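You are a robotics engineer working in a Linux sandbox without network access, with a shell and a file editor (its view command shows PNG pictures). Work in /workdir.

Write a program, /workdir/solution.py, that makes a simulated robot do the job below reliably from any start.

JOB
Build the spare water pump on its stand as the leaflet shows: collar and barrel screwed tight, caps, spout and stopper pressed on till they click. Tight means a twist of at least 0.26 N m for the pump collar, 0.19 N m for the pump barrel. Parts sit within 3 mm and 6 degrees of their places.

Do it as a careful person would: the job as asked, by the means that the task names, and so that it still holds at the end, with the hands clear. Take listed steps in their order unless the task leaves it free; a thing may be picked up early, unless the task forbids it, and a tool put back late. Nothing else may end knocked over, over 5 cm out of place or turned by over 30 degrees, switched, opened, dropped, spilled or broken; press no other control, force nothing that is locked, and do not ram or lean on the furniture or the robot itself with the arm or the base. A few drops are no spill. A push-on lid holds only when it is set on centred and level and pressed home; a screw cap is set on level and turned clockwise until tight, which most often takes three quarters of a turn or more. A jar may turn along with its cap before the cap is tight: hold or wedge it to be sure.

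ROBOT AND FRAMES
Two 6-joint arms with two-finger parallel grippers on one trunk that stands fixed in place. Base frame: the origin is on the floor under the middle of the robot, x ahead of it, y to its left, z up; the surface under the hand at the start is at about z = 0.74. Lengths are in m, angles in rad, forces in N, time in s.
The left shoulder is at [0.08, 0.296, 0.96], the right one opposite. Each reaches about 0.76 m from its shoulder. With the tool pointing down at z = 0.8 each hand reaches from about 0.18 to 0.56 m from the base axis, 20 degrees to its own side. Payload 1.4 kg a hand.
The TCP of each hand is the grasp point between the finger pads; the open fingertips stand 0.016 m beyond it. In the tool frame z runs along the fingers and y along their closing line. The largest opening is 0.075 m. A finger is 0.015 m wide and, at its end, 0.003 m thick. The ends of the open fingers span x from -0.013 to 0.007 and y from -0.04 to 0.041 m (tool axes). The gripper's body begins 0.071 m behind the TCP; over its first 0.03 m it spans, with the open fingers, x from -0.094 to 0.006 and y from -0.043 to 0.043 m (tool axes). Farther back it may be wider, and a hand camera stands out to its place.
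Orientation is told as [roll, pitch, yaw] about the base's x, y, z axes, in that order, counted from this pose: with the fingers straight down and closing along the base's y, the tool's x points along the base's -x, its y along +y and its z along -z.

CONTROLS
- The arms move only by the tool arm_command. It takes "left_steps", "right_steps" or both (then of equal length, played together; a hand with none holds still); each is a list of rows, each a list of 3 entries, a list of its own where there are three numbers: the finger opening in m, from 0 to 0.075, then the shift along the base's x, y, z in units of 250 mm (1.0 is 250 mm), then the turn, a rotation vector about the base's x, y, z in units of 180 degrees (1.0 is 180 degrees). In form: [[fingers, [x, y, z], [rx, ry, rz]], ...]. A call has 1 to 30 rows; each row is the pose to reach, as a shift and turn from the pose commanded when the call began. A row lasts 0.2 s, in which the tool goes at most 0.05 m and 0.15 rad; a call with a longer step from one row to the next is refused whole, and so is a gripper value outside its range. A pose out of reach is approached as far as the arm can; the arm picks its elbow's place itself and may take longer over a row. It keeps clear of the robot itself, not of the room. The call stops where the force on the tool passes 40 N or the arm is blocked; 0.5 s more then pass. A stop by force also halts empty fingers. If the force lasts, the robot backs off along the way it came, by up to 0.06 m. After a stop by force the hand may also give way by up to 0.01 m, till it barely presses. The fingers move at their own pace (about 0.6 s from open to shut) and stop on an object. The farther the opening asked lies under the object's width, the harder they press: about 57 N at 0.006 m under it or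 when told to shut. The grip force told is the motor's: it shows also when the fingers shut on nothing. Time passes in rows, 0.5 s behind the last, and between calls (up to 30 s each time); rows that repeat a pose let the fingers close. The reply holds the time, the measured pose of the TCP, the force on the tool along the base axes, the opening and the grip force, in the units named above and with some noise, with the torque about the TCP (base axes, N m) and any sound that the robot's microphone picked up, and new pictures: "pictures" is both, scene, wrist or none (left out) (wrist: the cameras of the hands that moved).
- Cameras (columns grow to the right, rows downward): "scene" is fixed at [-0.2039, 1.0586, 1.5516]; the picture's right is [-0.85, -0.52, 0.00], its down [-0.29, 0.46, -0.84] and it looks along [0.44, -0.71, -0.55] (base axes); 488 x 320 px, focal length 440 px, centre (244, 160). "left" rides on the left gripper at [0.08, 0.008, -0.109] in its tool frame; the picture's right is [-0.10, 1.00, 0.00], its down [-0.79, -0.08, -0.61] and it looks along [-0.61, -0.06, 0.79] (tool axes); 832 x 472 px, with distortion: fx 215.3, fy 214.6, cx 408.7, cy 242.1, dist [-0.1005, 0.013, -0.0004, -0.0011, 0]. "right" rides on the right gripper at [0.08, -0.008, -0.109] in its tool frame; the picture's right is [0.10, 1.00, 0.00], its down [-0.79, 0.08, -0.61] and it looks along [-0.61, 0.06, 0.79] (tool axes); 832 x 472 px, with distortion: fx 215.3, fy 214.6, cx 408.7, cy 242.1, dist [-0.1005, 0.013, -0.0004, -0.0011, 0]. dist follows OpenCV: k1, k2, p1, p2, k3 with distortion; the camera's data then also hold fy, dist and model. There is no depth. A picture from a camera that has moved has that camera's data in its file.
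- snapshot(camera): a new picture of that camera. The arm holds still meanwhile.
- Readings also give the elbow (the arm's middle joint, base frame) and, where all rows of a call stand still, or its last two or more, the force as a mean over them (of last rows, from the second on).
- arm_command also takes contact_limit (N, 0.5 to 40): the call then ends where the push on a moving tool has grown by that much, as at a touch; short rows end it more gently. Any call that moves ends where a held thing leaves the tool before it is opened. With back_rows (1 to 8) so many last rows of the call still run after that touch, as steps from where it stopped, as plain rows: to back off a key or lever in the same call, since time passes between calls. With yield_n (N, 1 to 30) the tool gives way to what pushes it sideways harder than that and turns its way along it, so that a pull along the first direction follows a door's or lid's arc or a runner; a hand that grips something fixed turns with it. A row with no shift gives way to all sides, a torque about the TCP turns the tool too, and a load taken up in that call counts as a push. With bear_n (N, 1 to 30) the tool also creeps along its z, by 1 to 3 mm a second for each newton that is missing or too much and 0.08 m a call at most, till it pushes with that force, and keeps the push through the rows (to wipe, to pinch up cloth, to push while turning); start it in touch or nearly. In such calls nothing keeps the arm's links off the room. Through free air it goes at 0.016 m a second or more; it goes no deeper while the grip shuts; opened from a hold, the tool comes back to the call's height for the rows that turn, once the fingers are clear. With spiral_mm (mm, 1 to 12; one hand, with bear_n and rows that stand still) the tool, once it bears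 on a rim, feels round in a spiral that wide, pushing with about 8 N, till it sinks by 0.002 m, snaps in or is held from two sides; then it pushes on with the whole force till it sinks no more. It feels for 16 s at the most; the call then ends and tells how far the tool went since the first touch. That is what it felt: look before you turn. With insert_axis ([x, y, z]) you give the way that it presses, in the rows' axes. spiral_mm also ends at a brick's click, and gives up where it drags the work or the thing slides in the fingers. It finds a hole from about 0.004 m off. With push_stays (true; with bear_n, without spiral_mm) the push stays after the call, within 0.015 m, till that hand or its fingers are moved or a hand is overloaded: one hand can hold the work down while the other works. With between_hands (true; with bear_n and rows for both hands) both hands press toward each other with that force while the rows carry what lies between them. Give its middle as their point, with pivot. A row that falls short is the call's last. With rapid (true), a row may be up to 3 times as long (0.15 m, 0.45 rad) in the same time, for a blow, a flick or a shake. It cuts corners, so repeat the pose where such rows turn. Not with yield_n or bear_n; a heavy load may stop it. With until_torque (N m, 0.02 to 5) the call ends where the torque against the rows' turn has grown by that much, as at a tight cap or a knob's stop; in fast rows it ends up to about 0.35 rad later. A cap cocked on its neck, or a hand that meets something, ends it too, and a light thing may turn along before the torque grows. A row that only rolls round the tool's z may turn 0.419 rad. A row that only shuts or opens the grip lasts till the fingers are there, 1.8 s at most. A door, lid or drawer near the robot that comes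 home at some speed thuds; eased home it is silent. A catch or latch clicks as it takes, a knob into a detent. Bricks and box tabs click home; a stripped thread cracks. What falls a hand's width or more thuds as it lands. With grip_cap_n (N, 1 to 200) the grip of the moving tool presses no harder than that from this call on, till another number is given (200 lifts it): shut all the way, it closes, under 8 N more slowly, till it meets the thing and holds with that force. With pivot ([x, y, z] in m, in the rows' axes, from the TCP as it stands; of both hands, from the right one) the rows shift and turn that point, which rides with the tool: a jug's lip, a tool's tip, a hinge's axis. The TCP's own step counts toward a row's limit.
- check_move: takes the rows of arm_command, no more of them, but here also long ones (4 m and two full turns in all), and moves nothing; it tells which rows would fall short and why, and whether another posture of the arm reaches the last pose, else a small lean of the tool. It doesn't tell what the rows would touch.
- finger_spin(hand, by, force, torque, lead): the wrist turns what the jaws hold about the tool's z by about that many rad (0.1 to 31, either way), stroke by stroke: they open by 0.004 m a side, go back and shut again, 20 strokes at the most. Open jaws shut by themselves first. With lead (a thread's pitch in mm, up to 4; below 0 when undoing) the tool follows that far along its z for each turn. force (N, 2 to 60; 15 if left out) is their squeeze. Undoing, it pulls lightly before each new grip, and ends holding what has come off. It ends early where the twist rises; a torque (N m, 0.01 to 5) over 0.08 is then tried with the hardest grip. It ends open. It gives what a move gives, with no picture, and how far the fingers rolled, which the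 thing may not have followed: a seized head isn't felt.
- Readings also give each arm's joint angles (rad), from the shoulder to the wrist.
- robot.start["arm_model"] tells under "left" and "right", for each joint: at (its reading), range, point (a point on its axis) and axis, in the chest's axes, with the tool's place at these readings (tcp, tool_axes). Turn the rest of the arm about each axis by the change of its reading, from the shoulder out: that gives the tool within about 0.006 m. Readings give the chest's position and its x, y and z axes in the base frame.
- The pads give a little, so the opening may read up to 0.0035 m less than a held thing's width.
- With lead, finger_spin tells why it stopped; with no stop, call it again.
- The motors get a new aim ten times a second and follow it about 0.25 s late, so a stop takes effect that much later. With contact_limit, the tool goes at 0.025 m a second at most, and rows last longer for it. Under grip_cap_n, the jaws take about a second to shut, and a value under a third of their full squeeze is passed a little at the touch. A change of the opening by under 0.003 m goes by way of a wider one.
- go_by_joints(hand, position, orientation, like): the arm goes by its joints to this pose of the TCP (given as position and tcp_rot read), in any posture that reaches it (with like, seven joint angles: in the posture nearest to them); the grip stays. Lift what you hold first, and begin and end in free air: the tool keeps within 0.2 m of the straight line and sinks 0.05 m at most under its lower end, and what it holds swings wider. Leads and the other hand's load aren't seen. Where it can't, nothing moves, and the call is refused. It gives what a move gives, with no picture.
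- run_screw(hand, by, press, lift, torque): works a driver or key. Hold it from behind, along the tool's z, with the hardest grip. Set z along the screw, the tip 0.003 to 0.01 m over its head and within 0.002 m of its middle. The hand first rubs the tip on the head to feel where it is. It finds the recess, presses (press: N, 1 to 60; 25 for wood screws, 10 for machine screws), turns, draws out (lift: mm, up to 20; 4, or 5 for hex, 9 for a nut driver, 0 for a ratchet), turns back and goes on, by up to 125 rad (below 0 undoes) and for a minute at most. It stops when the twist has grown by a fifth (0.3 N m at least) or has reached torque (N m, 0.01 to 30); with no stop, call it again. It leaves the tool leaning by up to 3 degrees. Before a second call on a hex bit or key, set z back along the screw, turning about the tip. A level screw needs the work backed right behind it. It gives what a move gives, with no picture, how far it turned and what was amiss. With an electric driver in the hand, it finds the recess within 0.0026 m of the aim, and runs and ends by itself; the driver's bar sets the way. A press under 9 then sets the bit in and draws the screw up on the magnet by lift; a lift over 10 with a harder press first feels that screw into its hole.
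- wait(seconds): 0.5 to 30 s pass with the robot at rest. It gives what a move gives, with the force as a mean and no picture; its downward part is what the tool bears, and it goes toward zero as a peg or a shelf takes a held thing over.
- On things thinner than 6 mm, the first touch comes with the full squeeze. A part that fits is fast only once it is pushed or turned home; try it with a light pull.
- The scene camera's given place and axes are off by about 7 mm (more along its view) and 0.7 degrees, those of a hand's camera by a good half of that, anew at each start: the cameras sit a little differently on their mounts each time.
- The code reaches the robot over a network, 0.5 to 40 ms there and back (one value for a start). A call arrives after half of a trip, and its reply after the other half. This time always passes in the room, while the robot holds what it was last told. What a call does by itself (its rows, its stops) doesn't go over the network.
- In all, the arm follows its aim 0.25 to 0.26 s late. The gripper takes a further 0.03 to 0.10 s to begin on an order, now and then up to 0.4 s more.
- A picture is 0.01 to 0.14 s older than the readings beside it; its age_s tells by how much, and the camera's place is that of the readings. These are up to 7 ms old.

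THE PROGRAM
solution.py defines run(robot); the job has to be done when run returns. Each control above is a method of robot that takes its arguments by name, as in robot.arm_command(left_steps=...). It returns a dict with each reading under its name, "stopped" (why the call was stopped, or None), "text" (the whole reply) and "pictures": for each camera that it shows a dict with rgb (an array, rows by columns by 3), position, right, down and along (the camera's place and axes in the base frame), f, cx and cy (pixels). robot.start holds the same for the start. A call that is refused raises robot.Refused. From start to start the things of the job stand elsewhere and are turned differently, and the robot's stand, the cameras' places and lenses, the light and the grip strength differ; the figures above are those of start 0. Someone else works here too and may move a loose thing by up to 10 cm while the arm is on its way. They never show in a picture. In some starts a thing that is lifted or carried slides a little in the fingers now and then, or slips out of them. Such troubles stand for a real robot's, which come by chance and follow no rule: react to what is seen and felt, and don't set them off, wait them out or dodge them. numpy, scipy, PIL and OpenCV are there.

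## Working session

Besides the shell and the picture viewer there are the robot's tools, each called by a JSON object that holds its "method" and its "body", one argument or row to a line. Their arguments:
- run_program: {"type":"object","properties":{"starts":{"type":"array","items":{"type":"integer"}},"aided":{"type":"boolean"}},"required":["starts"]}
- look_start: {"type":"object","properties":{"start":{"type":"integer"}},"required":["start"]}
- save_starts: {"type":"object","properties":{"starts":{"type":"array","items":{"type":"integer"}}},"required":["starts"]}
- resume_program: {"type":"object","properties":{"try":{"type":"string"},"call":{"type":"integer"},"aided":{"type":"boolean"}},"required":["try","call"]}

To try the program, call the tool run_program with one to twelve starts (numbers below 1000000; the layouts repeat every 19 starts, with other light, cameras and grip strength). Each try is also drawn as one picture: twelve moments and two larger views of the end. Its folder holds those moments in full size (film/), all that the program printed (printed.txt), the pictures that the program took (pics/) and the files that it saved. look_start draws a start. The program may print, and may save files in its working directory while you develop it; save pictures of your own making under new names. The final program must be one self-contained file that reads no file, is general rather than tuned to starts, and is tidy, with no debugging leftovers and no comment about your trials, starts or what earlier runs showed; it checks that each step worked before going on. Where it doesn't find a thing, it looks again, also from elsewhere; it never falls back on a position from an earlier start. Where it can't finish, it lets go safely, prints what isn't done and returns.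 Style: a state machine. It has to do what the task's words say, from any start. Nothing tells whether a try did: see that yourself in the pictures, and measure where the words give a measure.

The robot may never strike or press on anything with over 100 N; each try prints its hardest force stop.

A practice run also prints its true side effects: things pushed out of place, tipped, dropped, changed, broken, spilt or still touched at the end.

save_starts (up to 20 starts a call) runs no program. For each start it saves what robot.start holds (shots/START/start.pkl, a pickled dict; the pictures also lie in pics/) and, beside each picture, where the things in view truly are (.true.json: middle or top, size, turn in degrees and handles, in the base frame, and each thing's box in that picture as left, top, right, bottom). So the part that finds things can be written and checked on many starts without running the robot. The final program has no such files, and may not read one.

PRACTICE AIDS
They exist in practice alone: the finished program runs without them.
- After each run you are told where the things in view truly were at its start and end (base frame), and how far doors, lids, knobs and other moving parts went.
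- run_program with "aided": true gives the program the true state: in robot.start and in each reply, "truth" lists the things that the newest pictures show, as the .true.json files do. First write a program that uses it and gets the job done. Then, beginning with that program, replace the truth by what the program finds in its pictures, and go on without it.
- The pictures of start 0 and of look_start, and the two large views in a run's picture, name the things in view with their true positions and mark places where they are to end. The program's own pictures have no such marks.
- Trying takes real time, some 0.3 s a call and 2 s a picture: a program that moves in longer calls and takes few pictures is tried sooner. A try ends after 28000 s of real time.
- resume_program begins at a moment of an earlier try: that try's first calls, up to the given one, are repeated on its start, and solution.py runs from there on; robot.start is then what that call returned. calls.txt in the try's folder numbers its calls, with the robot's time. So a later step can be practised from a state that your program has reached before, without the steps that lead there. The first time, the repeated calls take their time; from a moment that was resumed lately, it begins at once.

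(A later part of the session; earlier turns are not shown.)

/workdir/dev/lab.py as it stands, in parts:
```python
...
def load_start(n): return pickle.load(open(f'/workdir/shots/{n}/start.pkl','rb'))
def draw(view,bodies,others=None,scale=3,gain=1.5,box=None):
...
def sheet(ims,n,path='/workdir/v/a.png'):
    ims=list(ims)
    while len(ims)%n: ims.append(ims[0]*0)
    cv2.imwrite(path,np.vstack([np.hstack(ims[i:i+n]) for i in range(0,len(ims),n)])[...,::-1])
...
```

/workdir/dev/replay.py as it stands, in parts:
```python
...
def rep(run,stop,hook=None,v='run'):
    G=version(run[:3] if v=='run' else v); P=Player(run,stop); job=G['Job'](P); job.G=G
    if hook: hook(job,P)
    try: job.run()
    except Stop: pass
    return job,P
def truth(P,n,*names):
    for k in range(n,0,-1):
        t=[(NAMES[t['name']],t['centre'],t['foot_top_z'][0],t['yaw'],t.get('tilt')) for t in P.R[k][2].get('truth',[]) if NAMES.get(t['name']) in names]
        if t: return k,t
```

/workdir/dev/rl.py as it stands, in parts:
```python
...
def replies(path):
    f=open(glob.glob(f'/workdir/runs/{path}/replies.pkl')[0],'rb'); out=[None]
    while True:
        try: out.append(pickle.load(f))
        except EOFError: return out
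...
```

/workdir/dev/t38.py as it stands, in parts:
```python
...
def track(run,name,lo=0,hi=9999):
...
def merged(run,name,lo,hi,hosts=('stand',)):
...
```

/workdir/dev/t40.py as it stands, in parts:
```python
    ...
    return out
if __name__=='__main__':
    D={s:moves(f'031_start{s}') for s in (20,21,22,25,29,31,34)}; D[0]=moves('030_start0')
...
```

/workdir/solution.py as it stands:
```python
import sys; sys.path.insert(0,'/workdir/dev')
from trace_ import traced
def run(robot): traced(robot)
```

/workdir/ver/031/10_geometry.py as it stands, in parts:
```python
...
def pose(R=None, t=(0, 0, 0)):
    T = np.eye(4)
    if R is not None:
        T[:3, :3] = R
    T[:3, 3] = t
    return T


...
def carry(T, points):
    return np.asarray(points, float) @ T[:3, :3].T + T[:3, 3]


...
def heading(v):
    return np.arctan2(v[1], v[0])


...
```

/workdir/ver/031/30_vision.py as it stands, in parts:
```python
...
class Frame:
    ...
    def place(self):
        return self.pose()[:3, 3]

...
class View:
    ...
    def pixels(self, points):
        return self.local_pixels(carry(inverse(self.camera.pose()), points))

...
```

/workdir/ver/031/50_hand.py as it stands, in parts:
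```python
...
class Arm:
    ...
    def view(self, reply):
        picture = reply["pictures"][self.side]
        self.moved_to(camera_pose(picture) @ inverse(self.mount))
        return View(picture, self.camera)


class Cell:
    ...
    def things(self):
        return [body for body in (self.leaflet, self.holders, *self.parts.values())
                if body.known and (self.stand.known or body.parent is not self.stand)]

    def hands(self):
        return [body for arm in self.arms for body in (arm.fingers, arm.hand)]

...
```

```bash
cd /workdir/dev; python -c "
from t38 import *
merged('031_start31','stopper',500,640)
"
```

```text
500 see l  seat(-0.1,-0.1,13.3) t0.2 inhand(-0.1,-0.1,7.0) p12.0 | -78,-133,-102 t0 
501 see r  seat(-0.0,0.1,12.9) t0.1 inhand(-0.1,-0.1,7.0) p12.0 | -78,-133,-102 t0 
502 glide  seat(-0.6,-0.6,1.8) t0.2 inhand(-0.1,-0.1,7.0) p12.0 | -78,-133,-102 t0 [-0.5,-0.7,-0.6]
503 glide  seat(0.8,0.1,0.4) t0.8 inhand(-0.1,-0.1,7.0) p12.0 | -78,-133,-102 t0 [-1.0,-2.1,2.8]
504 glide  seat(1.0,0.2,0.1) t1.0 inhand(-0.1,-0.1,7.0) p12.0 | -78,-133,-102 t0 [-0.1,-1.5,5.7]
505 glide  seat(1.2,0.3,-0.1) t1.6 inhand(-0.1,-0.1,7.0) p12.0 | -78,-133,-102 t0 [1.6,1.4,7.6]
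506 glide  seat(1.1,0.1,-0.8) t1.9 inhand(-0.1,-0.1,7.0) p12.0 | -78,-133,-102 t0 [-1.5,-2.0,8.2]
507 glide  seat(1.1,0.1,-1.2) t2.4 inhand(-0.1,-0.1,7.0) p12.0 | -78,-133,-102 t0 [-3.2,-2.2,8.8]
508 glide  seat(1.3,0.4,-1.8) t2.5 inhand(-0.1,-0.1,7.0) p12.0 | -78,-133,-102 t0 [-5.0,-3.4,10.6]
    509 heard: snap
509 glide  seat(0.7,0.1,-2.5) t2.7 inhand(-0.1,-0.1,7.0) p12.0 | -78,-133,-102 t0 [-3.7,-2.4,12.6]
512 STATE check push cap | -78,-133,-102 t0 
513 see l  seat(0.3,-0.9,-0.3) t0.5 | -78,-133,-102 t0 
514 see r  seat(0.1,-0.5,-0.2) t0.5 | -78,-133,-102 t0 
514 PRINT The push cap is in place. | -78,-133,-102 t0 
516 STATE pick spout | -78,-133,-102 t0 
516 take spout:R12 open 18 cost 0.6 | -78,-133,-102 t0 
518 see r   | -78,-133,-102 t0 
519 settle (-1.4,0.5,-1.3) lag (1.0,0.5,2.6) | -78,-133,-102 t0 
520 settle (-1.1,-0.3,0.1) lag (1.4,0.7,2.4) | -78,-133,-102 t0 
523 see r   | -78,-133,-102 t0 
523 STATE fit spout | -78,-133,-102 t0 
525 see r  seat(-9.0,8.1,38.8) t0.8 inhand(-3.0,0.0,27.8) p11.8 | -78,-133,-102 t0 
527 see l  seat(-9.3,7.4,39.7) t0.6 inhand(-2.9,-0.0,27.3) p11.3 | -78,-133,-102 t0 
529 settle (0.2,-0.7,-1.3) lag (1.1,0.4,2.3) | -78,-133,-102 t0 
530 see l  seat(-0.6,-0.7,14.3) t0.3 inhand(-2.9,-0.0,27.2) p11.3 | -78,-133,-102 t0 
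531 see r stopp0.78 seat(-0.2,0.6,14.0) t0.4 inhand(-2.9,-0.1,27.0) p11.3 | -78,-133,-102 t0 
534 settle (1.6,-0.2,0.1) lag (0.3,0.5,3.2) | -78,-133,-102 t0 
535 glide  seat(1.0,0.3,11.2) t0.7 inhand(-2.9,-0.1,27.0) p11.3 | -78,-133,-102 t0 [-2.1,-0.3,-0.6]
536 glide  seat(1.2,-0.4,3.2) t0.3 inhand(-2.9,-0.1,27.0) p11.3 | -78,-133,-102 t0 [1.9,0.5,0.2]
    537 heard: snap
537 glide  seat(1.5,-0.5,-0.7) t0.6 inhand(-2.9,-0.1,27.0) p11.3 | -78,-133,-102 t0 [0.1,-0.1,2.4]
540 STATE check spout | -78,-133,-102 t0 
541 see l  seat(1.1,-0.7,-0.6) t0.1 | -78,-133,-102 t0 
542 see r  seat(1.4,0.2,-0.6) t0.3 | -78,-133,-102 t0 
542 PRINT The spout is in place. | -78,-133,-102 t0 
544 STATE pick stopper | -78,-133,-102 t0 
544 take stopp:R0 open 18 cost 0.1 | -78,-133,-102 t0 
546 see r stopp0.95  | -78,-133,-102 t0 
547 settle (0.3,0.5,2.3) lag (0.1,0.3,1.7) | -78,-133,-102 t0 
548 settle (-0.4,0.1,0.8) lag (0.2,0.3,1.4) | -78,-133,-102 t0 
551 see r stopp0.85  | -78,-132,-70 t1 
551 STATE fit stopper | -78,-132,-70 t1 
553 see r stopp0.58 seat(6.7,-9.1,33.5) t1.1 inhand(-0.7,0.0,13.1) p-2.7 | 36,-27,36 t2 
555 see l stopp0.57 seat(5.3,-8.6,36.4) t1.3 inhand(0.7,-0.0,10.3) p-3.0 | 36,-27,36 t2 
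557 settle (0.7,0.4,0.8) lag (0.3,0.6,1.1) | 32,-18,10 t3 
558 see l stopp0.41 seat(0.7,0.5,12.3) t0.1 inhand(0.8,-0.0,10.3) p-3.0 | 32,-18,10 t3 
559 see r  seat(1.2,2.2,12.0) t0.2 inhand(0.7,-0.0,10.2) p-3.1 | 32,-18,10 t3 
562 settle (-0.1,-0.8,-0.9) lag (0.6,0.6,2.3) | 30,-19,9 t3 
563 see l stopp0.34 seat(-0.2,-0.9,10.9) t0.2 inhand(0.8,-0.0,10.2) p-3.2 | 30,-19,9 t3 
564 see r  seat(-0.4,0.6,10.8) t0.3 inhand(0.7,-0.0,10.2) p-3.3 | 30,-19,9 t3 
567 settle (-0.0,-0.4,0.2) lag (0.6,0.4,2.3) | 31,-19,10 t4 
568 glide  seat(2.0,0.4,8.8) t0.7 inhand(0.7,-0.0,10.2) p-3.3 | 32,-18,7 t4 [-2.0,-1.6,1.8]
569 glide  seat(1.3,1.0,8.4) t1.2 inhand(0.7,-0.0,10.2) p-3.3 | 32,-18,7 t4 [-6.0,-3.3,0.0]
570 rock  seat(0.6,-0.1,8.7) t0.7 inhand(0.7,-0.0,10.2) p-3.3 | 32,-20,7 t4 [-5.6,-1.9,-0.4]
571 rock  seat(1.0,0.1,8.8) t0.6 inhand(0.7,-0.0,10.2) p-3.3 | 32,-19,7 t4 [-2.6,-0.2,0.4]
572 rock  seat(0.8,-0.3,8.7) t0.3 inhand(0.7,-0.0,10.2) p-3.3 | 32,-20,7 t3 [-0.1,-0.4,3.4]
574 glide  seat(-0.1,-1.7,14.4) t0.4 inhand(0.7,-0.0,10.2) p-3.3 | 31,-20,13 t4 [-4.1,-1.4,-1.8]
575 see r  seat(0.5,-0.3,14.4) t0.3 inhand(0.7,-0.0,10.2) p-3.3 | 31,-20,13 t4 
576 see l stopp0.51 seat(0.5,-0.3,15.0) t0.3 inhand(0.8,-0.0,9.6) p-3.2 | 31,-20,13 t4 
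578 settle (1.1,0.0,-0.7) lag (0.2,1.5,3.1) | 32,-20,8 t3 
579 see l stopp0.45 seat(1.1,0.1,10.9) t0.1 inhand(0.8,-0.0,9.6) p-3.2 | 32,-20,8 t3 
580 see r  seat(1.0,0.7,10.9) t0.1 inhand(0.8,-0.0,9.7) p-3.2 | 32,-20,8 t3 
583 settle (0.2,0.6,0.6) lag (0.1,1.0,2.7) | 31,-19,9 t3 
584 glide  seat(0.9,1.8,9.5) t0.9 inhand(0.8,-0.0,9.7) p-3.2 | 31,-17,7 t4 [-0.3,0.5,2.1]
585 glide  seat(1.0,1.6,9.2) t0.8 inhand(0.8,-0.0,9.7) p-3.2 | 32,-17,7 t4 [-3.0,-0.7,1.7]
586 rock  seat(1.0,1.3,9.5) t0.8 inhand(0.8,-0.0,9.7) p-3.2 | 32,-18,7 t3 [-1.4,-2.1,2.4]
587 rock  seat(-0.2,0.1,9.6) t0.5 inhand(0.8,-0.0,9.7) p-3.2 | 31,-20,7 t3 [1.5,0.7,3.0]
588 rock  seat(1.1,1.3,9.9) t1.1 inhand(0.8,-0.0,9.7) p-3.2 | 33,-18,7 t4 [-5.6,-1.6,-0.2]
590 glide  seat(0.7,0.0,18.4) t0.3 inhand(0.8,-0.0,9.7) p-3.2 | 32,-19,15 t3 [-1.0,-0.1,0.2]
591 see r  seat(1.1,1.4,18.0) t0.4 inhand(0.8,0.0,9.6) p-3.2 | 32,-19,15 t3 
592 see l stopp0.46 seat(1.3,1.2,18.2) t0.5 inhand(0.5,0.0,9.5) p-2.7 | 32,-19,15 t3 
594 settle (-0.5,-1.6,-1.3) lag (0.3,1.5,2.3) | 30,-20,8 t3 
595 see l stopp0.34 seat(-0.7,-1.5,10.3) t0.3 inhand(0.6,0.0,9.5) p-2.7 | 30,-20,8 t3 
596 see r  seat(-0.7,0.3,10.2) t0.3 inhand(0.6,0.0,9.5) p-2.7 | 30,-20,8 t3 
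599 settle (-0.7,-0.1,-1.4) lag (0.0,1.4,2.8) | 30,-19,8 t3 
600 glide  seat(0.5,1.4,9.5) t0.7 inhand(0.6,0.0,9.5) p-2.7 | 31,-18,7 t3 [1.4,0.1,3.1]
601 rock  seat(0.7,1.0,9.5) t0.8 inhand(0.6,0.0,9.5) p-2.7 | 32,-18,7 t3 [-5.9,-2.3,-0.4]
602 rock  seat(-0.1,0.8,9.8) t0.8 inhand(0.6,0.0,9.5) p-2.7 | 31,-19,7 t3 [-2.0,-0.5,0.5]
603 rock  seat(1.9,0.8,9.5) t0.9 inhand(0.6,0.0,9.5) p-2.7 | 32,-18,7 t3 [-2.7,-0.1,0.2]
605 glide  seat(-1.2,-0.7,15.7) t0.2 inhand(0.6,0.0,9.5) p-2.7 | 30,-20,13 t3 [-1.6,-0.5,-1.4]
606 see r  seat(-0.5,0.3,15.4) t0.1 inhand(0.6,0.0,9.5) p-2.7 | 30,-20,13 t3 
606 PRINT Setback: the stopper doesn't go in. | 30,-20,13 t3 
606 STATE recover stopper | 30,-20,13 t3 
611 STATE fit stopper | 30,-19,44 t3 
614 see r stopp0.57 seat(10.0,-1.8,38.4) t0.9 inhand(0.6,0.0,10.4) p-2.6 | 39,-20,38 t3 
616 see l stopp0.54 seat(9.0,-2.1,39.0) t0.8 inhand(1.4,-0.0,9.1) p-2.9 | 39,-20,37 t3 
618 settle (0.8,-0.1,1.1) lag (-0.1,1.4,2.0) | 32,-20,9 t3 
619 see l stopp0.40 seat(1.0,-0.2,12.5) t0.3 inhand(1.4,-0.0,9.2) p-2.9 | 32,-20,9 t3 
620 see r  seat(1.5,1.0,12.5) t0.4 inhand(1.4,-0.0,9.1) p-3.0 | 32,-20,9 t3 
623 settle (0.0,0.5,1.7) lag (-0.2,0.8,0.9) | 32,-19,10 t3 
624 see l stopp0.38 seat(0.1,0.5,13.2) t0.2 inhand(1.4,-0.0,9.1) p-3.0 | 32,-19,10 t3 
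625 see r  seat(0.7,1.6,13.1) t0.3 inhand(1.4,-0.0,9.1) p-3.1 | 32,-19,10 t3 
628 settle (-0.5,-1.0,-0.2) lag (0.1,1.3,1.4) | 30,-20,8 t3 
629 see l stopp0.41 seat(-0.6,-1.1,11.3) t0.3 inhand(1.3,-0.0,9.2) p-3.1 | 30,-20,8 t3 
630 see r  seat(-1.1,0.6,11.7) t0.4 inhand(1.3,-0.0,9.2) p-3.1 | 30,-20,9 t3 
633 settle (0.1,0.3,0.7) lag (-0.2,0.6,0.4) | 31,-19,9 t3 
634 glide  seat(1.1,1.0,9.8) t0.7 inhand(1.3,-0.0,9.2) p-3.1 | 32,-19,7 t3 [1.2,0.0,4.4]
635 glide  seat(0.7,1.3,9.6) t0.8 inhand(1.3,-0.0,9.2) p-3.1 | 32,-18,7 t3 [-3.4,-0.9,3.5]
636 rock  seat(0.9,1.1,10.1) t0.8 inhand(1.3,-0.0,9.2) p-3.1 | 32,-18,7 t3 [-1.8,-0.6,1.5]
637 rock  seat(1.3,0.2,9.8) t0.7 inhand(1.3,-0.0,9.2) p-3.1 | 32,-19,7 t3 [-5.2,-2.6,0.9]
638 rock  seat(0.6,0.7,10.1) t0.6 inhand(1.3,-0.0,9.2) p-3.1 | 32,-19,7 t3 [-2.9,-0.7,0.4]
640 glide  seat(-1.6,-0.3,13.0) t0.3 inhand(1.3,-0.0,9.2) p-3.1 | 30,-20,10 t3 [2.2,1.6,-0.8]
```

```bash
cd /workdir; for s in 20 21 22 23 25 29 31 33 34; do echo "== $s"; cut -c1-900 runs/031_start$s/printed.txt | head -5; done
```

```text
== 20
 seal:L0 u colla:L0 u <63 The stand was not at its place.> <63 Setback: the stand has moved.>u <73 Setback: the stand has moved.>u <83 Setback: the stand has moved.>u <93 Setback: the stand has moved.>u <103 Setback: the stand has moved.>u <113 Setback: the stand has moved.>u <123 Setback: the stand has moved.>u <133 Setback: the stand has moved.>u <143 Setback: the stand has moved.>u <153 Setback: the stand has moved.>u <163 Setback: the stand has moved.>u <173 Setback: the stand has moved.>u <183 Setback: the stand has moved.>u <193 Setback: the stand has moved.> <203 Not done: collar, tube, pin, valve cap, spring, bellows, plunger, barrel, push cap, spout, stopper.> calls 203 cpu 66 mem 198
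== 21
 seal:R-15 <16 The seal was not at its place; found it again.> <16 Setback: the seal has moved.> seal:L-15 urr colla:L-15 ussssss tube:L12 u pin:L0 u valve:L12 ur sprin:L0 urrrrr bello:R44 urrrurrrrru <349 Setback: something is in the way of the right hand.>u <360 Setback: something is in the way of the right hand.>u <371 Setback: something is in the way of the right hand.>u <382 Setback: something is in the way of the right hand.>u <393 Setback: something is in the way of the right hand.>u <404 Setback: something is in the way of the right hand.>u <415 Setback: something is in the way of the right hand.>u <426 Setback: something is in the way of the right hand.>u <437 Setback: something is in the way of the right hand.>u <448 Setback: something is in the way of the right hand.>u <459 Setback: something is in the way of the right hand.>u <470 Setback: something is in the way of the right
== 22
 SLIDE stand:L12 seal:L0 urrrur colla:L0 usssss <150 Setback: the left arm was stopped: out of reach.>ss tube:L12 u pin:R12 u valve:L44 ur sprin:L12 u bello:R12 ur plung:R12 u barre:R24 urrrurrrurrrrrr <468 Setback: the barrel doesn't go in.>urrrrrr <502 Setback: the right arm was stopped: stopped in row 7 (right hand): the force on the tool passed its limit at 4>urrrrrurrrrrurrrrr <589 Setback: the barrel doesn't go in.>ussssss push :R12 u spout:R24 u stopp:R12 stopp:L0 u <786 The pump is built.> calls 786 cpu 127 mem 201
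== 23
 SLIDE stand:R12 seal:L0 <34 Setback: the fingers didn't close on the seal.> seal:L0 <44 Setback: the fingers didn't close on the seal.> seal:L0 <50 The seal was not at its place; found it again.> <50 Setback: the seal has moved.> seal:L0 <60 Setback: the fingers didn't close on the seal.> seal:L0 <70 Setback: the fingers didn't close on the seal.> seal:L0 <79 Setback: the fingers didn't close on the seal.> seal:L0 <88 Setback: the fingers didn't close on the seal.> <92 Not done: seal, collar, tube, pin, valve cap, spring, bellows, plunger, barrel, push cap, spout, stopper.> calls 92 cpu 23 mem 199
== 25
 seal:L0 u colla:L0 urssssss tube:L0 u pin:L0 ur valve:L12 u sprin:L0 urrrurrrurrr <318 Setback: the spring doesn't go in.>urrrurrrurrrr <399 Setback: the spring doesn't go in.>urrrurrr bello:L24 ur plung:L12 u barre:L-15 ussssss push :L12 u spout:R24 u stopp:L52 ur <709 The pump is built.> calls 709 cpu 124 mem 202
== 29
 seal:L-15 <26 The stand was not at its place.>u <28 Setback: the stand has moved.>u <38 Setback: the stand has moved.>u <48 Setback: the stand has moved.>u <58 Setback: the stand has moved.>u <68 Setback: the stand has moved.>u <78 Setback: the stand has moved.>u <88 Setback: the stand has moved.>u <98 Setback: the stand has moved.>u <108 Setback: the stand has moved.>u <118 Setback: the stand has moved.>u <128 Setback: the stand has moved.>u <138 Setback: the stand has moved.>u <148 Setback: the stand has moved.>u <158 Setback: the stand has moved.> <168 Not done: seal, collar, tube, pin, valve cap, spring, bellows, plunger, barrel, push cap, spout, stopper.> calls 168 cpu 37 mem 203
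== 31
 bello:L0 SLIDE stand:R24 <40 Setback: the fingers didn't close on the stand.> SLIDE stand:R24 seal:L12 ur colla:L12 ussssss tube:L24 u pin:L12 urr valve:R12 ur sprin:L12 u bello:L12 u plung:R12 u barre:R12 ussssss push :R12 u spout:R12 u stopp:R0 urrrurrrurrr <606 Setback: the stopper doesn't go in.>urrrurrrurrr <685 Setback: the stopper doesn't sit right.> stopp:R0 urr <731 Setback: the stopper doesn't sit right.> stopp:R0 u <768 The pump is built.> calls 768 cpu 143 mem 215
== 33
 seal:L0 <30 The seal was not at its place.> SEARCH SLIDE stand:L36 <51 Setback: the fingers didn't close on the stand.> SLIDE stand:L36 SEARCH <81 Setback: the seal wasn't found.> SEARCH <101 Setback: the seal wasn't found.> SEARCH <121 Setback: the seal wasn't found.> SEARCH <141 Setback: the seal wasn't found.> <143 Not done: seal, collar, tube, pin, valve cap, spring, bellows, plunger, barrel, push cap, spout, stopper.> calls 143 cpu 51 mem 207
== 34
 bello:L0 SLIDE stand:L12 seal:L12 ur colla:L44 ussssss tube:L12 u pin:L12 u valve:L12 u sprin:L12 u bello:L12 <286 The bellows was not at its place; found it again.> <286 Setback: the bellows has moved.> bello:L12 <292 The bellows was not at its place; found it again.> <292 Setback: the bellows has moved.> bello:L12 ur plung:L24 ur barre:R36 urssssss push :L12 u spout:R36 urr stopp:R0 stopp:L12 u <557 Setback: the left arm was stopped: out of reach.> <567 Setback: something is in the way of the left hand.>urrurur <648 Setback: the stopper doesn't go in.>uurur <730 Setback: the stopper doesn't go in.>uuu <809 Setback: the stopper doesn't go in.>uuu <890 The pump is built.> calls 890 cpu 171 mem 203
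```

```bash
cd /workdir/dev; python -c "
from t38 import *
merged('031_start31','stopper',655,770)
" | grep -v settle | sed -e 's/inhand/ih/' ; python -c "
from t38 import *
merged('031_start22','stopper',755,790)
merged('031_start25','stopper',675,710)
" | grep -v settle| sed -e 's/inhand/ih/'
```

```text
655 see l stopp0.40 seat(-0.6,-0.2,11.7) t0.3 ih(0.9,0.0,9.3) p-2.7 | 31,-20,9 t3 
656 see r  seat(0.1,0.3,11.7) t0.3 ih(1.0,0.0,9.3) p-2.7 | 31,-20,9 t3 
660 glide  seat(1.8,0.7,9.6) t0.9 ih(1.0,0.0,9.3) p-2.7 | 32,-19,7 t3 [0.6,0.6,4.1]
661 glide  seat(1.6,1.2,9.5) t1.0 ih(1.0,0.0,9.3) p-2.7 | 32,-18,7 t3 [1.4,0.8,2.9]
662 rock  seat(1.5,1.4,10.0) t0.9 ih(1.0,0.0,9.3) p-2.7 | 33,-18,7 t3 [0.3,-0.2,2.0]
663 rock  seat(0.6,0.6,10.0) t0.6 ih(1.0,0.0,9.3) p-2.7 | 32,-19,7 t3 [-4.2,-1.4,0.3]
664 rock  seat(0.7,0.7,10.1) t0.6 ih(1.0,0.0,9.3) p-2.7 | 32,-18,7 t3 [-0.7,0.6,0.8]
666 glide  seat(-1.2,-1.2,12.0) t0.6 ih(1.0,0.0,9.3) p-2.7 | 30,-20,9 t3 [3.5,1.5,0.8]
667 see r  seat(-0.6,-0.2,11.7) t0.5 ih(1.0,0.0,9.3) p-2.6 | 30,-20,9 t3 
668 see l stopp0.36 seat(-0.6,-0.2,11.5) t0.5 ih(0.9,0.0,9.6) p-2.6 | 30,-20,9 t3 
671 see l stopp0.36 seat(-1.0,-0.9,9.7) t0.5 ih(0.9,0.0,9.6) p-2.5 | 30,-20,7 t3 
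672 see r  seat(-0.4,-0.0,9.4) t0.5 ih(0.8,0.0,9.5) p-2.5 | 30,-20,7 t3 
676 glide  seat(1.2,0.3,9.5) t0.5 ih(0.8,0.0,9.5) p-2.5 | 32,-19,7 t3 [-2.1,-1.1,2.7]
677 glide  seat(1.0,1.2,9.3) t1.2 ih(0.8,0.0,9.5) p-2.5 | 32,-18,7 t3 [4.0,0.8,4.0]
678 rock  seat(0.5,-0.5,9.3) t0.7 ih(0.8,0.0,9.5) p-2.5 | 32,-19,7 t3 [-2.9,-2.0,2.0]
679 rock  seat(0.7,-0.1,9.7) t0.8 ih(0.8,0.0,9.5) p-2.5 | 32,-18,7 t3 [-1.0,0.2,0.7]
    680 heard: snap
680 rock  seat(-2.1,-2.7,1.3) t0.4 ih(0.8,0.0,9.5) p-2.5 | 30,-21,0 t3 [-5.2,-2.5,-3.1]
683 STATE check stopper | 30,-21,0 t0 
684 see l stopp0.67 seat(-1.5,-2.4,-1.3) t0.2 | 30,-21,0 t0 
685 see r  seat(-1.5,-2.4,-1.3) t0.2 | 30,-21,0 t0 
685 PRINT Setback: the stopper doesn't sit right. | 30,-21,0 t0 
685 STATE recover stopper | 30,-21,0 t0 
693 STATE pick stopper | 30,-21,0 t0 
693 take stopp:R0 open 18 cost 0.2 | 30,-21,0 t0 
695 see r  seat(-1.5,-2.4,-1.3) t0.2 | 30,-21,0 t0 
    699 heard: pop
700 see r  seat(-2.3,-1.8,25.6) t0.5 ih(-0.4,0.0,12.4) p-0.0 | 29,-22,26 t1 
700 STATE fit stopper | 29,-22,26 t1 
702 see r stopp0.48 seat(10.3,-5.6,25.7) t2.6 ih(-1.5,0.0,11.4) p-2.7 | 39,-23,25 t1 
704 see l stopp0.40 seat(9.2,-6.0,27.9) t2.9 ih(-0.5,-0.0,9.8) p-3.0 | 39,-23,25 t1 
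707 see l stopp0.21 seat(0.9,0.3,13.0) t0.4 ih(-0.6,-0.0,9.9) p-3.0 | 31,-18,10 t3 
708 see r  seat(0.5,2.2,12.8) t0.3 ih(-0.5,-0.0,9.7) p-3.0 | 31,-18,10 t3 
712 see l stopp0.23 seat(0.5,-0.2,11.6) t0.1 ih(-0.5,-0.0,9.7) p-3.0 | 32,-19,9 t3 
713 see r  seat(0.8,1.1,11.5) t0.1 ih(-0.5,-0.0,9.7) p-3.0 | 32,-19,9 t3 
717 see l stopp0.19 seat(-1.2,-0.6,10.9) t0.3 ih(-0.5,-0.0,9.8) p-3.0 | 30,-20,8 t3 
718 see r  seat(-0.5,0.1,10.9) t0.4 ih(-0.5,-0.0,9.7) p-3.0 | 30,-20,8 t3 
722 glide  seat(1.4,0.6,9.6) t0.8 ih(-0.5,-0.0,9.7) p-3.0 | 32,-18,7 t3 [0.6,-0.4,2.8]
723 glide  seat(1.3,1.1,9.3) t0.9 ih(-0.5,-0.0,9.7) p-3.0 | 32,-18,7 t3 [-0.7,-0.8,3.7]
724 rock  seat(1.5,1.0,9.8) t1.1 ih(-0.5,-0.0,9.7) p-3.0 | 33,-18,8 t3 [-1.8,-1.3,0.3]
725 rock  seat(-0.3,-2.1,4.5) t0.2 ih(-0.5,-0.0,9.7) p-3.0 | 30,-21,2 t3 [3.3,1.7,1.1]
    726 heard: snap
726 glide  seat(-0.7,-2.3,1.3) t0.1 ih(-0.5,-0.0,9.7) p-3.0 | 30,-22,0 t3 [-0.3,-0.1,1.1]
729 STATE check stopper | 30,-22,0 t0 
730 see l stopp0.43 seat(-1.9,-2.8,0.8) t0.1 | 30,-22,0 t0 
731 see r  seat(-1.9,-2.8,0.8) t0.1 | 30,-22,0 t0 
731 PRINT Setback: the stopper doesn't sit right. | 30,-22,0 t0 
731 STATE recover stopper | 30,-22,0 t0 
739 STATE pick stopper | 30,-22,0 t0 
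739 take stopp:R0 open 18 cost 0.2 | 30,-22,0 t0 
741 see r  seat(-1.9,-2.8,0.8) t0.1 | 30,-22,0 t0 
    745 heard: pop
746 see r  seat(-2.7,-1.5,25.7) t0.5 ih(-0.4,0.0,12.7) p0.0 | 28,-22,24 t1 
746 STATE fit stopper | 28,-22,24 t1 
748 see r stopp0.56 seat(11.6,-2.8,35.1) t2.8 ih(-0.7,-0.0,12.9) p-2.2 | 41,-22,35 t1 
750 see l stopp0.54 seat(10.8,-3.1,36.4) t2.8 ih(0.1,-0.0,11.6) p-2.3 | 42,-23,35 t1 
753 see l stopp0.42 seat(1.6,0.6,13.6) t0.5 ih(0.1,-0.0,11.7) p-2.3 | 33,-20,10 t2 
754 see r  seat(1.9,1.5,13.5) t0.4 ih(0.0,-0.0,11.8) p-2.4 | 33,-20,10 t2 
756 see l stopp0.45 seat(0.0,0.1,12.0) t0.2 ih(-0.0,-0.0,11.8) p-2.3 | 32,-20,9 t3 
757 see r  seat(0.5,0.7,11.9) t0.1 ih(-0.1,-0.0,11.9) p-2.3 | 32,-20,9 t3 
    761 heard: snap
761 glide  seat(-2.3,-1.3,1.4) t0.2 ih(-0.1,-0.0,11.9) p-2.3 | 30,-22,0 t2 [-3.8,-1.7,0.1]
764 STATE check stopper | 30,-22,0 t0 
765 see l stopp0.64 seat(-1.4,-1.0,-0.3) t0.2 | 30,-22,0 t0 
766 see r  seat(-1.4,-1.0,-0.3) t0.2 | 30,-22,0 t0 
766 PRINT The stopper is in place. | 30,-22,0 t0 
766 STATE finish | 30,-22,0 t0 
768 PRINT The pump is built. | 30,-22,0 t0 
755 see r stopp0.85  | -129,131,-102 t0 
    756 , the hardest at 40 N
    757 , the hardest at 40 N
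757 STATE pick stopper | -129,131,-102 t0 
757 take stopp:L0 open 18 cost 0.1 | -129,131,-102 t0 
    758 , the hardest at 40 N
759 see l stopp0.84  | -129,131,-102 t0 
    760 , the hardest at 40 N
    761 , the hardest at 40 N
    762 , the hardest at 40 N
    763 , the hardest at 40 N
764 see l stopp0.62  | -131,132,-74 t0 
764 STATE fit stopper | -131,132,-74 t0 
    765 , the hardest at 40 N
    766 , the hardest at 40 N
767 see l stopp0.86 seat(11.4,13.0,32.0) t1.1 ih(-0.8,0.1,15.7) p-0.9 | 40,34,35 t0 
    768 , the hardest at 40 N
769 see r stopp0.48 seat(10.0,11.5,35.4) t1.9 ih(1.3,0.2,12.3) p-1.9 | 41,34,35 t0 
    770 , the hardest at 40 N
    771 , the hardest at 40 N
772 see r stopp0.32 seat(0.1,0.1,7.4) t0.2 ih(1.3,0.2,12.3) p-2.0 | 31,22,6 t2 
773 see l  seat(-0.1,-0.4,7.1) t0.1 ih(1.3,0.2,12.3) p-1.8 | 31,22,6 t2 
    774 , the hardest at 40 N
    775 , the hardest at 40 N
    776 , the hardest at 40 N
    777 , the hardest at 40 N
777 glide  seat(0.5,-1.3,9.5) t0.9 ih(1.3,0.2,12.3) p-1.8 | 32,23,8 t2 [-4.9,1.9,-0.1]
    778 , the hardest at 40 N
778 glide  seat(-1.3,-1.0,1.9) t0.4 ih(1.3,0.2,12.3) p-1.8 | 30,22,0 t3 [1.5,-1.2,-1.0]
    779 heard: snap / , the hardest at 40 N
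779 glide  seat(-1.0,-1.1,-0.3) t0.5 ih(1.3,0.2,12.3) p-1.8 | 30,22,0 t3 [-0.4,-0.2,2.0]
    780 , the hardest at 40 N
    781 , the hardest at 40 N
    782 , the hardest at 40 N
782 STATE check stopper | 30,22,0 t0 
783 see l  seat(-1.4,-1.1,-0.0) t0.0 | 30,22,0 t0 
784 see r stopp0.71 seat(-0.8,-0.7,-0.9) t0.2 | 30,22,0 t0 
784 PRINT The stopper is in place. | 30,22,0 t0 
784 STATE finish | 30,22,0 t0 
    785 , the hardest at 40 N
    786 , the hardest at 40 N
786 PRINT The pump is built. | 30,22,0 t0 
679 see l stopp0.39  | 47,-296,-77 t1 
679 STATE fit stopper | 47,-296,-77 t1 
681 see l stopp0.52 seat(8.0,5.3,34.6) t0.7 ih(-2.8,-0.1,11.5) p51.6 | 38,31,33 t0 
683 see r stopp0.53 seat(8.7,5.5,34.9) t0.7 ih(-2.5,-0.1,11.1) p51.5 | 38,31,33 t0 
686 see r stopp0.20 seat(-0.7,0.5,10.1) t0.4 ih(-2.4,-0.1,11.0) p51.5 | 29,25,7 t0 
687 see l stopp0.36 seat(-1.0,0.9,9.6) t0.6 ih(-2.5,-0.1,11.0) p51.7 | 29,25,7 t0 
691 see r stopp0.29 seat(0.2,-0.1,11.9) t0.1 ih(-2.5,-0.1,11.0) p51.8 | 29,25,9 t1 
692 see l stopp0.37 seat(-0.4,0.6,11.6) t0.2 ih(-2.4,-0.1,10.8) p51.8 | 29,25,9 t1 
696 glide  seat(2.4,-2.0,9.8) t1.4 ih(-2.4,-0.1,10.8) p51.8 | 32,23,7 t2 [3.0,-0.5,1.6]
697 glide  seat(1.2,-3.2,9.3) t1.9 ih(-2.4,-0.1,10.8) p51.8 | 32,22,7 t3 [0.1,-0.3,2.7]
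698 rock  seat(-1.1,-0.3,4.7) t0.4 ih(-2.4,-0.1,10.8) p51.8 | 29,24,3 t1 [-3.6,0.8,0.9]
699 glide  seat(-0.3,-0.7,2.1) t0.6 ih(-2.4,-0.1,10.8) p51.8 | 29,23,0 t1 [0.4,0.1,0.9]
700 glide  seat(0.5,-1.3,1.2) t0.7 ih(-2.4,-0.1,10.8) p51.8 | 29,23,0 t1 [2.1,0.1,2.7]
    701 heard: snap
701 glide  seat(0.3,-1.9,0.9) t1.2 ih(-2.4,-0.1,10.8) p51.8 | 29,23,0 t1 [3.6,2.0,4.8]
    702 heard: pop
704 STATE check stopper | 30,23,0 t0 
705 see l stopp0.84 seat(-0.5,-0.9,1.7) t0.4 | 30,23,0 t0 
706 see r stopp0.45 seat(-0.3,-0.3,1.8) t0.3 | 30,23,0 t0 
706 PRINT The stopper is in place. | 30,23,0 t0 
706 STATE finish | 30,23,0 t0 
709 PRINT The pump is built. | 29,23,0 t0 
```

```bash
cd /workdir; grep -l "spiral" runs/*/solution.py runs/*/calls.txt 2>/dev/null | head; head -5 runs/031_start31/calls.txt | cut -c1-300; grep -c "pop" runs/*/tap.txt 2>/dev/null | grep -v ":0"; cd dev; python -c "
from t38 import *
track('031_start31','collar',130)
print(); track('031_start22','collar',100)
print(); track('031_start25','collar',100)
print(); track('031_start34','collar',130)
"
```

```text
runs/013_start0/solution.py
runs/023_start0/solution.py
1 1.7 s arm_command
2 1.7 s snapshot
3 3.6 s arm_command
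4 3.6 s snapshot
5 6.7 s arm_command
runs/030_start0/tap.txt:1
runs/031_start25/tap.txt:1
runs/031_start31/tap.txt:2
130 [0.389, -0.042, 0.848] [0.831, 0.865] 74.0 0
136 [0.385, -0.041, 0.846] [0.829, 0.863] -99.0 0
140 [0.385, -0.041, 0.846] [0.829, 0.863] -98.0 0
145 [0.389, -0.041, 0.845] [0.828, 0.862] 90.0 0
149 [0.389, -0.041, 0.845] [0.828, 0.862] 91.0 0
154 [0.385, -0.042, 0.843] [0.826, 0.86] -81.0 0
164 [0.386, -0.041, 0.843] [0.826, 0.86] -122.0 0
172 [0.386, -0.041, 0.843] [0.826, 0.86] -123.0 0
439 [0.386, -0.042, 0.843] [0.826, 0.86] -123.0 0
447 [0.386, -0.042, 0.843] [0.826, 0.86] -124.0 0
462 [0.387, -0.043, 0.843] [0.826, 0.86] -124.0 0
470 [0.387, -0.044, 0.843] [0.826, 0.86] -125.0 0
726 [0.387, -0.043, 0.843] [0.826, 0.86] -125.0 0

100 [0.383, 0.003, 0.849] [0.832, 0.866] -30.0 0
114 [0.384, 0.006, 0.848] [0.831, 0.865] 158.0 0
118 [0.384, 0.006, 0.848] [0.831, 0.865] 159.0 0
124 [0.383, 0.003, 0.846] [0.829, 0.863] -13.0 0
133 [0.383, 0.003, 0.846] [0.829, 0.863] -12.0 0
134 [0.384, 0.007, 0.845] [0.828, 0.862] 176.0 0
138 [0.383, 0.007, 0.845] [0.828, 0.862] -169.0 0
143 [0.384, 0.003, 0.844] [0.826, 0.861] 19.0 0
144 [0.384, 0.003, 0.844] [0.827, 0.861] 19.0 0
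147 [0.386, 0.004, 0.844] [0.827, 0.861] 78.0 0
150 [0.386, 0.005, 0.844] [0.827, 0.861] 80.0 0
161 [0.383, 0.004, 0.843] [0.826, 0.86] -52.0 0
162 [0.382, 0.003, 0.843] [0.826, 0.86] -52.0 0
170 [0.382, 0.004, 0.843] [0.826, 0.86] -54.0 0
171 [0.382, 0.003, 0.843] [0.826, 0.86] -54.0 0
172 [0.382, 0.004, 0.843] [0.826, 0.86] -54.0 0
194 [0.382, 0.003, 0.843] [0.826, 0.86] -54.0 0
436 [0.382, 0.003, 0.843] [0.826, 0.86] -53.0 0
457 [0.383, 0.004, 0.843] [0.826, 0.86] -53.0 0
459 [0.382, 0.004, 0.843] [0.826, 0.86] -53.0 0
461 [0.383, 0.004, 0.843] [0.826, 0.86] -53.0 0
655 [0.382, 0.004, 0.843] [0.826, 0.86] -53.0 0
656 [0.383, 0.004, 0.843] [0.826, 0.86] -53.0 0
662 [0.382, 0.004, 0.843] [0.826, 0.86] -53.0 0
663 [0.383, 0.004, 0.843] [0.826, 0.86] -54.0 0
671 [0.382, 0.003, 0.843] [0.826, 0.86] -55.0 0

100 [0.424, 0.086, 0.845] [0.828, 0.862] 179.0 0
105 [0.424, 0.082, 0.843] [0.826, 0.86] 7.0 0
107 [0.424, 0.082, 0.843] [0.826, 0.86] 6.0 0
115 [0.423, 0.083, 0.843] [0.826, 0.86] -50.0 0
123 [0.423, 0.083, 0.843] [0.826, 0.86] -49.0 0
124 [0.423, 0.083, 0.843] [0.826, 0.86] -50.0 0
288 [0.423, 0.082, 0.843] [0.826, 0.86] -50.0 0

130 [0.428, 0.09, 0.845] [0.828, 0.862] 141.0 0
135 [0.429, 0.09, 0.845] [0.828, 0.862] 141.0 0
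136 [0.427, 0.087, 0.843] [0.826, 0.86] -32.0 0
145 [0.426, 0.088, 0.843] [0.826, 0.86] -73.0 0
393 [0.426, 0.088, 0.843] [0.826, 0.86] -72.0 0
395 [0.426, 0.088, 0.843] [0.826, 0.86] -73.0 0
407 [0.426, 0.088, 0.843] [0.826, 0.86] -72.0 0
408 [0.426, 0.088, 0.843] [0.826, 0.86] -73.0 0
567 [0.426, 0.087, 0.843] [0.826, 0.86] -73.0 0
636 [0.426, 0.086, 0.843] [0.826, 0.86] -73.0 0
726 [0.426, 0.085, 0.843] [0.826, 0.86] -73.0 0
755 [0.427, 0.085, 0.843] [0.826, 0.86] -73.0 0
```

```bash
cd /workdir/dev; cat > t43.py <<'EOF'
from t38 import *
import json
for t in json.load(open(glob.glob('/workdir/shots/0/pics/*scene*.true.json')[0])):
    print({k:v for k,v in t.items() if k not in('box',)})
EOF
python t43.py 2>&1 | cut -c1-260 | head -30; ls /workdir/shots/0 /workdir/shots/0/pics; grep -n -B3 -A12 spiral /workdir/runs/023_start0/solution.py | head -60
```

```text
Traceback (most recent call last):
  File "/workdir/dev/t43.py", line 4, in <module>
    print({k:v for k,v in t.items() if k not in('box',)})
                          ^^^^^^^
AttributeError: 'str' object has no attribute 'items'
/workdir/shots/0:
pics
start.pkl

/workdir/shots/0/pics:
000_left.json
000_left.png
000_left.true.json
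000_right.json
000_right.png
000_right.true.json
000_scene.json
000_scene.png
000_scene.true.json
6-    for n in('stopper','stand','collar','barrel'): print(n,P[n].place(),robot.truth[n]['centre'],robot.truth[n]['foot_top_z'])
7-    A.settle(aim_part(A,b,seat()@shift(0.002,0,0.004)),tries=3); print('try',offset(b,seat()))
8-    push(cell,A,b,seat,4,step=0.003,maxf=3); shot(cell,A,[b,S,C,P['barrel']],'in'); print(true_rel(robot,'stopper','stand'))
9:    o=A.call([A.aim]*3,bear_n=12,spiral_mm=6,insert_axis=[0,0,-1]); print(o['text'][-420:]); A.aim=A.read
10-    shot(cell,A,[b,S,C,P['barrel']],'in'); print(true_rel(robot,'stopper','stand'),offset(b,seat()))
11-    push(cell,A,b,seat,10,step=0.004,maxf=20); shot(cell,A,[b,S,C,P['barrel']],'in'); print(true_rel(robot,'stopper','stand'),offset(b,seat()))
```

```bash
cd /workdir/dev; cat /workdir/runs/023_start0/printed.txt | cut -c1-500; cat > t43.py <<'EOF'
from t38 import *
for t in load_start(0)['truth']: print(str({k:v for k,v in t.items() if k not in('box','centre')})[:200])
# final relative positions
for run in ('030_start0','031_start22','031_start25','031_start31','031_start34'):
    R=replies(run); T={}; rows=[]
    for k,r in enumerate(R):
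        if r:
            for t in r[2].get('truth',[]): T[NAMES.get(t['name'])]=t
    c=np.array(T['barrel']['centre'][:2]); s=np.array(T['stopper']['centre'][:2])-c
    print(run,'stopper',s*1000,np.hypot(*s)*1000,np.degrees(heading(s))-90,'collar yaw',T['collar']['yaw'],T['stopper']['foot_top_z'],T['stopper']['tilt'],'spout',T['spout']['yaw'],T['spout']['foot_top_z'], (np.array(T['stand']['centre'][:2])-c)*1000)
EOF
python t43.py
```

```text
stopper [0.4417 0.194  0.8642] [0.442, 0.195, 0.876] [0.864, 0.888]
stand [0.4284 0.1579 0.749 ] [0.428, 0.157, 0.794] [0.749, 0.839]
collar [0.4285 0.1579 0.8259] [0.427, 0.156, 0.843] [0.826, 0.86]
barrel [0.4284 0.1579 0.8465] [0.428, 0.157, 0.871] [0.846, 0.896]
try off [ 1.7 -1.   3.9] lean 0.2
 (2.4,0.0,3.4|2N) (2.5,-1.2,3.2|1N) (3.0,-1.1,1.9|4N) 
([17, 37], 113, 1, 33.0)
02, -0.03]
right_finger_gap: 0.0337
right_gripper_force: 0.0
right_joint angles: [-0.4, 0.141, 0.0, 1.799, 1.265, 1.559, -0.37]
right_elbow: [0.1119, -0.3217, 1.2191]
left joints allow a turn about the tool's z of: [0.175, -4.014]
the left tool went since the first touch: [0.0018, -0.0008, -0.0004]
chest position: [-0.0003, -0.0001, 0.9601]
chest axes: [[1.0, 0.0, 0.0002], [0.0, 1.0, -0.0001], [-0.0002, 0.0001, 1.0]]
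([20, 36], 110, 5, 34.0) off [ 5.6 -2.7 -1.3] lean 4.6
 (5.7,-3.0,-1.7|14N) (5.8,-3.0,-1.9|17N) (5.6,-3.1,-1.9|17N) (5.7,-3.2,-2.2|18N) (5.9,-3.2,-2.5|21N) 
([20, 36], 109, 5, 34.0) off [ 5.5 -2.8 -2. ] lean 4.7Traceback (most recent call last):
  File "/workdir/dev/t43.py", line 2, in <module>
    for t in load_start(0)['truth']: print(str({k:v for k,v in t.items() if k not in('box','centre')})[:200])
             ~~~~~~~~~~~~~^^^^^^^^^
KeyError: 'truth'
```

```bash
cd /workdir/dev; sed -i "s/load_start(0)\['truth'\]/replies('030_start0')[2][2]['truth']/" t43.py; python t43.py
```

```text
{'name': 'pump stand', 'size': [0.14, 0.12, 0.09], 'yaw': -179.0, 'tilt': 0, 'foot_top_z': [0.749, 0.839]}
{'name': 'neck seal', 'size': [0.047, 0.047, 0.011], 'yaw': 64.0, 'tilt': 0, 'foot_top_z': [0.749, 0.76]}
{'name': 'dip tube', 'size': [0.027, 0.027, 0.084], 'yaw': 111.0, 'tilt': 0, 'foot_top_z': [0.749, 0.833]}
{'name': 'valve pin', 'size': [0.013, 0.013, 0.018], 'yaw': 155.0, 'tilt': 0, 'foot_top_z': [0.749, 0.767]}
{'name': 'coil spring', 'size': [0.033, 0.033, 0.035], 'yaw': -142.0, 'tilt': 0, 'foot_top_z': [0.749, 0.784]}
{'name': 'pump bellows', 'size': [0.04, 0.04, 0.04], 'yaw': -76.0, 'tilt': 0, 'foot_top_z': [0.749, 0.789]}
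{'name': 'pump plunger', 'size': [0.047, 0.047, 0.04], 'yaw': 179.0, 'tilt': 0, 'foot_top_z': [0.749, 0.789]}
{'name': 'pump collar', 'size': [0.057, 0.093, 0.034], 'yaw': -108.0, 'tilt': 0, 'foot_top_z': [0.749, 0.783]}
{'name': 'valve cap', 'size': [0.027, 0.027, 0.023], 'yaw': 155.0, 'tilt': 0, 'foot_top_z': [0.749, 0.772]}
{'name': 'pump barrel', 'size': [0.055, 0.055, 0.05], 'yaw': -94.0, 'tilt': 0, 'foot_top_z': [0.749, 0.799]}
{'name': 'push cap', 'size': [0.043, 0.043, 0.018], 'yaw': -34.0, 'tilt': 0, 'foot_top_z': [0.749, 0.766]}
{'name': 'pump spout', 'size': [0.016, 0.085, 0.065], 'yaw': -90.0, 'tilt': 0, 'foot_top_z': [0.752, 0.817]}
{'name': 'vent stopper', 'size': [0.014, 0.014, 0.024], 'yaw': 55.0, 'tilt': 0, 'foot_top_z': [0.749, 0.773]}
{'name': 'pump board', 'size': [0.82, 0.32, 0.039], 'yaw': -90.0, 'tilt': 0, 'foot_top_z': [0.74, 0.779]}
{'name': 'white lead', 'corners': [[0.417, -0.548, 0.742], [0.503, -0.526, 0.747], [0.503, -0.454, 0.747], [0.421, -0.428, 0.742]], 'top_z': 0.747}
{'name': 'white plug', 'size': [0.015, 0.015, 0.069], 'yaw': -90.0, 'tilt': 90, 'foot_top_z': [0.74, 0.755]}
030_start0 stopper [-156.  -48.] 163.2176461048253 -252.89727103094762 collar yaw -113.0 [0.746, 0.765] 90 spout -156.0 [0.845, 0.913] [0. 0.]
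031_start22 stopper [31. 22.] 38.0131556174964 -54.63753811293092 collar yaw -55.0 [0.851, 0.875] 0 spout -53.0 [0.847, 0.912] [0. 0.]
031_start25 stopper [29. 24.] 37.643060449437435 -50.38931175997344 collar yaw -50.0 [0.852, 0.876] 0 spout -50.0 [0.847, 0.912] [0. 0.]
031_start31 stopper [ 31. -22.] 38.01315561749641 -125.36246188706909 collar yaw -125.0 [0.851, 0.875] 0 spout -123.0 [0.847, 0.912] [0. 0.]
031_start34 stopper [36. 11.] 37.64306044943745 -73.00917670801385 collar yaw -73.0 [0.851, 0.875] 0 spout -73.0 [0.847, 0.912] [0. 0.]
```

```bash
cd /workdir/dev; cat > t44.py <<'EOF'
from t38 import *
def zoom(run,calls,name,half=45,size=360,n=4,both=True,v='run',extra=()):
    got={}
    def hook(job,P):
        st=job.cell.study
        def study(arm,view,*a,**k):
            r=st(arm,view,*a,**k)
            if P.n in calls:
                b=job.cell.parts[name]; c=np.rint(view.pixels(carry(b.pose(),b.middle))); box=(c[0]-half,c[1]-half,c[0]+half,c[1]+half)
                ims=[draw(view,B,job.cell.things()+job.cell.hands(),scale=size/2/half,gain=1.3,box=box) for B in ([],job.cell.things()+[x.fingers for x in job.cell.arms])]
                cv2.putText(ims[0],str(P.n),(5,25),0,0.8,(255,0,0),2); got[P.n]=ims if both else ims[1:]
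            return r
        job.cell.study=study
    job,P=rep(run,max(calls),hook,v); sheet([i for p in got.values() for i in p],n); return job,P
if __name__=='__main__':
    job,P=zoom('031_start31',[551,553,555,558],'stopper')
    for n in('stand','collar','spout'): print(n,np.degrees(heading(job.cell.parts[n].pose()[:,0])),job.cell.parts[n].place(),truth(P,558,n))
    c=job.cell.parts['collar']; print(np.sqrt(job.cell.belief.spread.diagonal()[c.slot]))
EOF
time python t44.py
```

```text
Setback: the fingers didn't close on the stand.
The seal is in place.
The collar is in place.
The tube is in place.
The pin is in place.
The valve cap is in place.
The spring is in place.
The bellows is in place.
The plunger is in place.
The barrel is in place.
The push cap is in place.
The spout is in place.
stand -8.633094012360651 [ 0.3728 -0.043   0.749 ] (558, [('stand', [0.389, -0.045, 0.794], 0.749, -12.0, 0)])
collar -122.67428993590202 [ 0.3731 -0.0434  0.8263] (558, [('collar', [0.387, -0.044, 0.843], 0.826, -125.0, 0)])
spout -122.99200008943365 [ 0.3402 -0.0215  0.8471] (558, [('spout', [0.327, -0.003, 0.879], 0.847, -123.0, 0)])
[0.0001 0.     0.0001 0.0009 0.0011 0.0011]
real	1m44.560s
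user	1m44.241s
sys	0m0.285s
```

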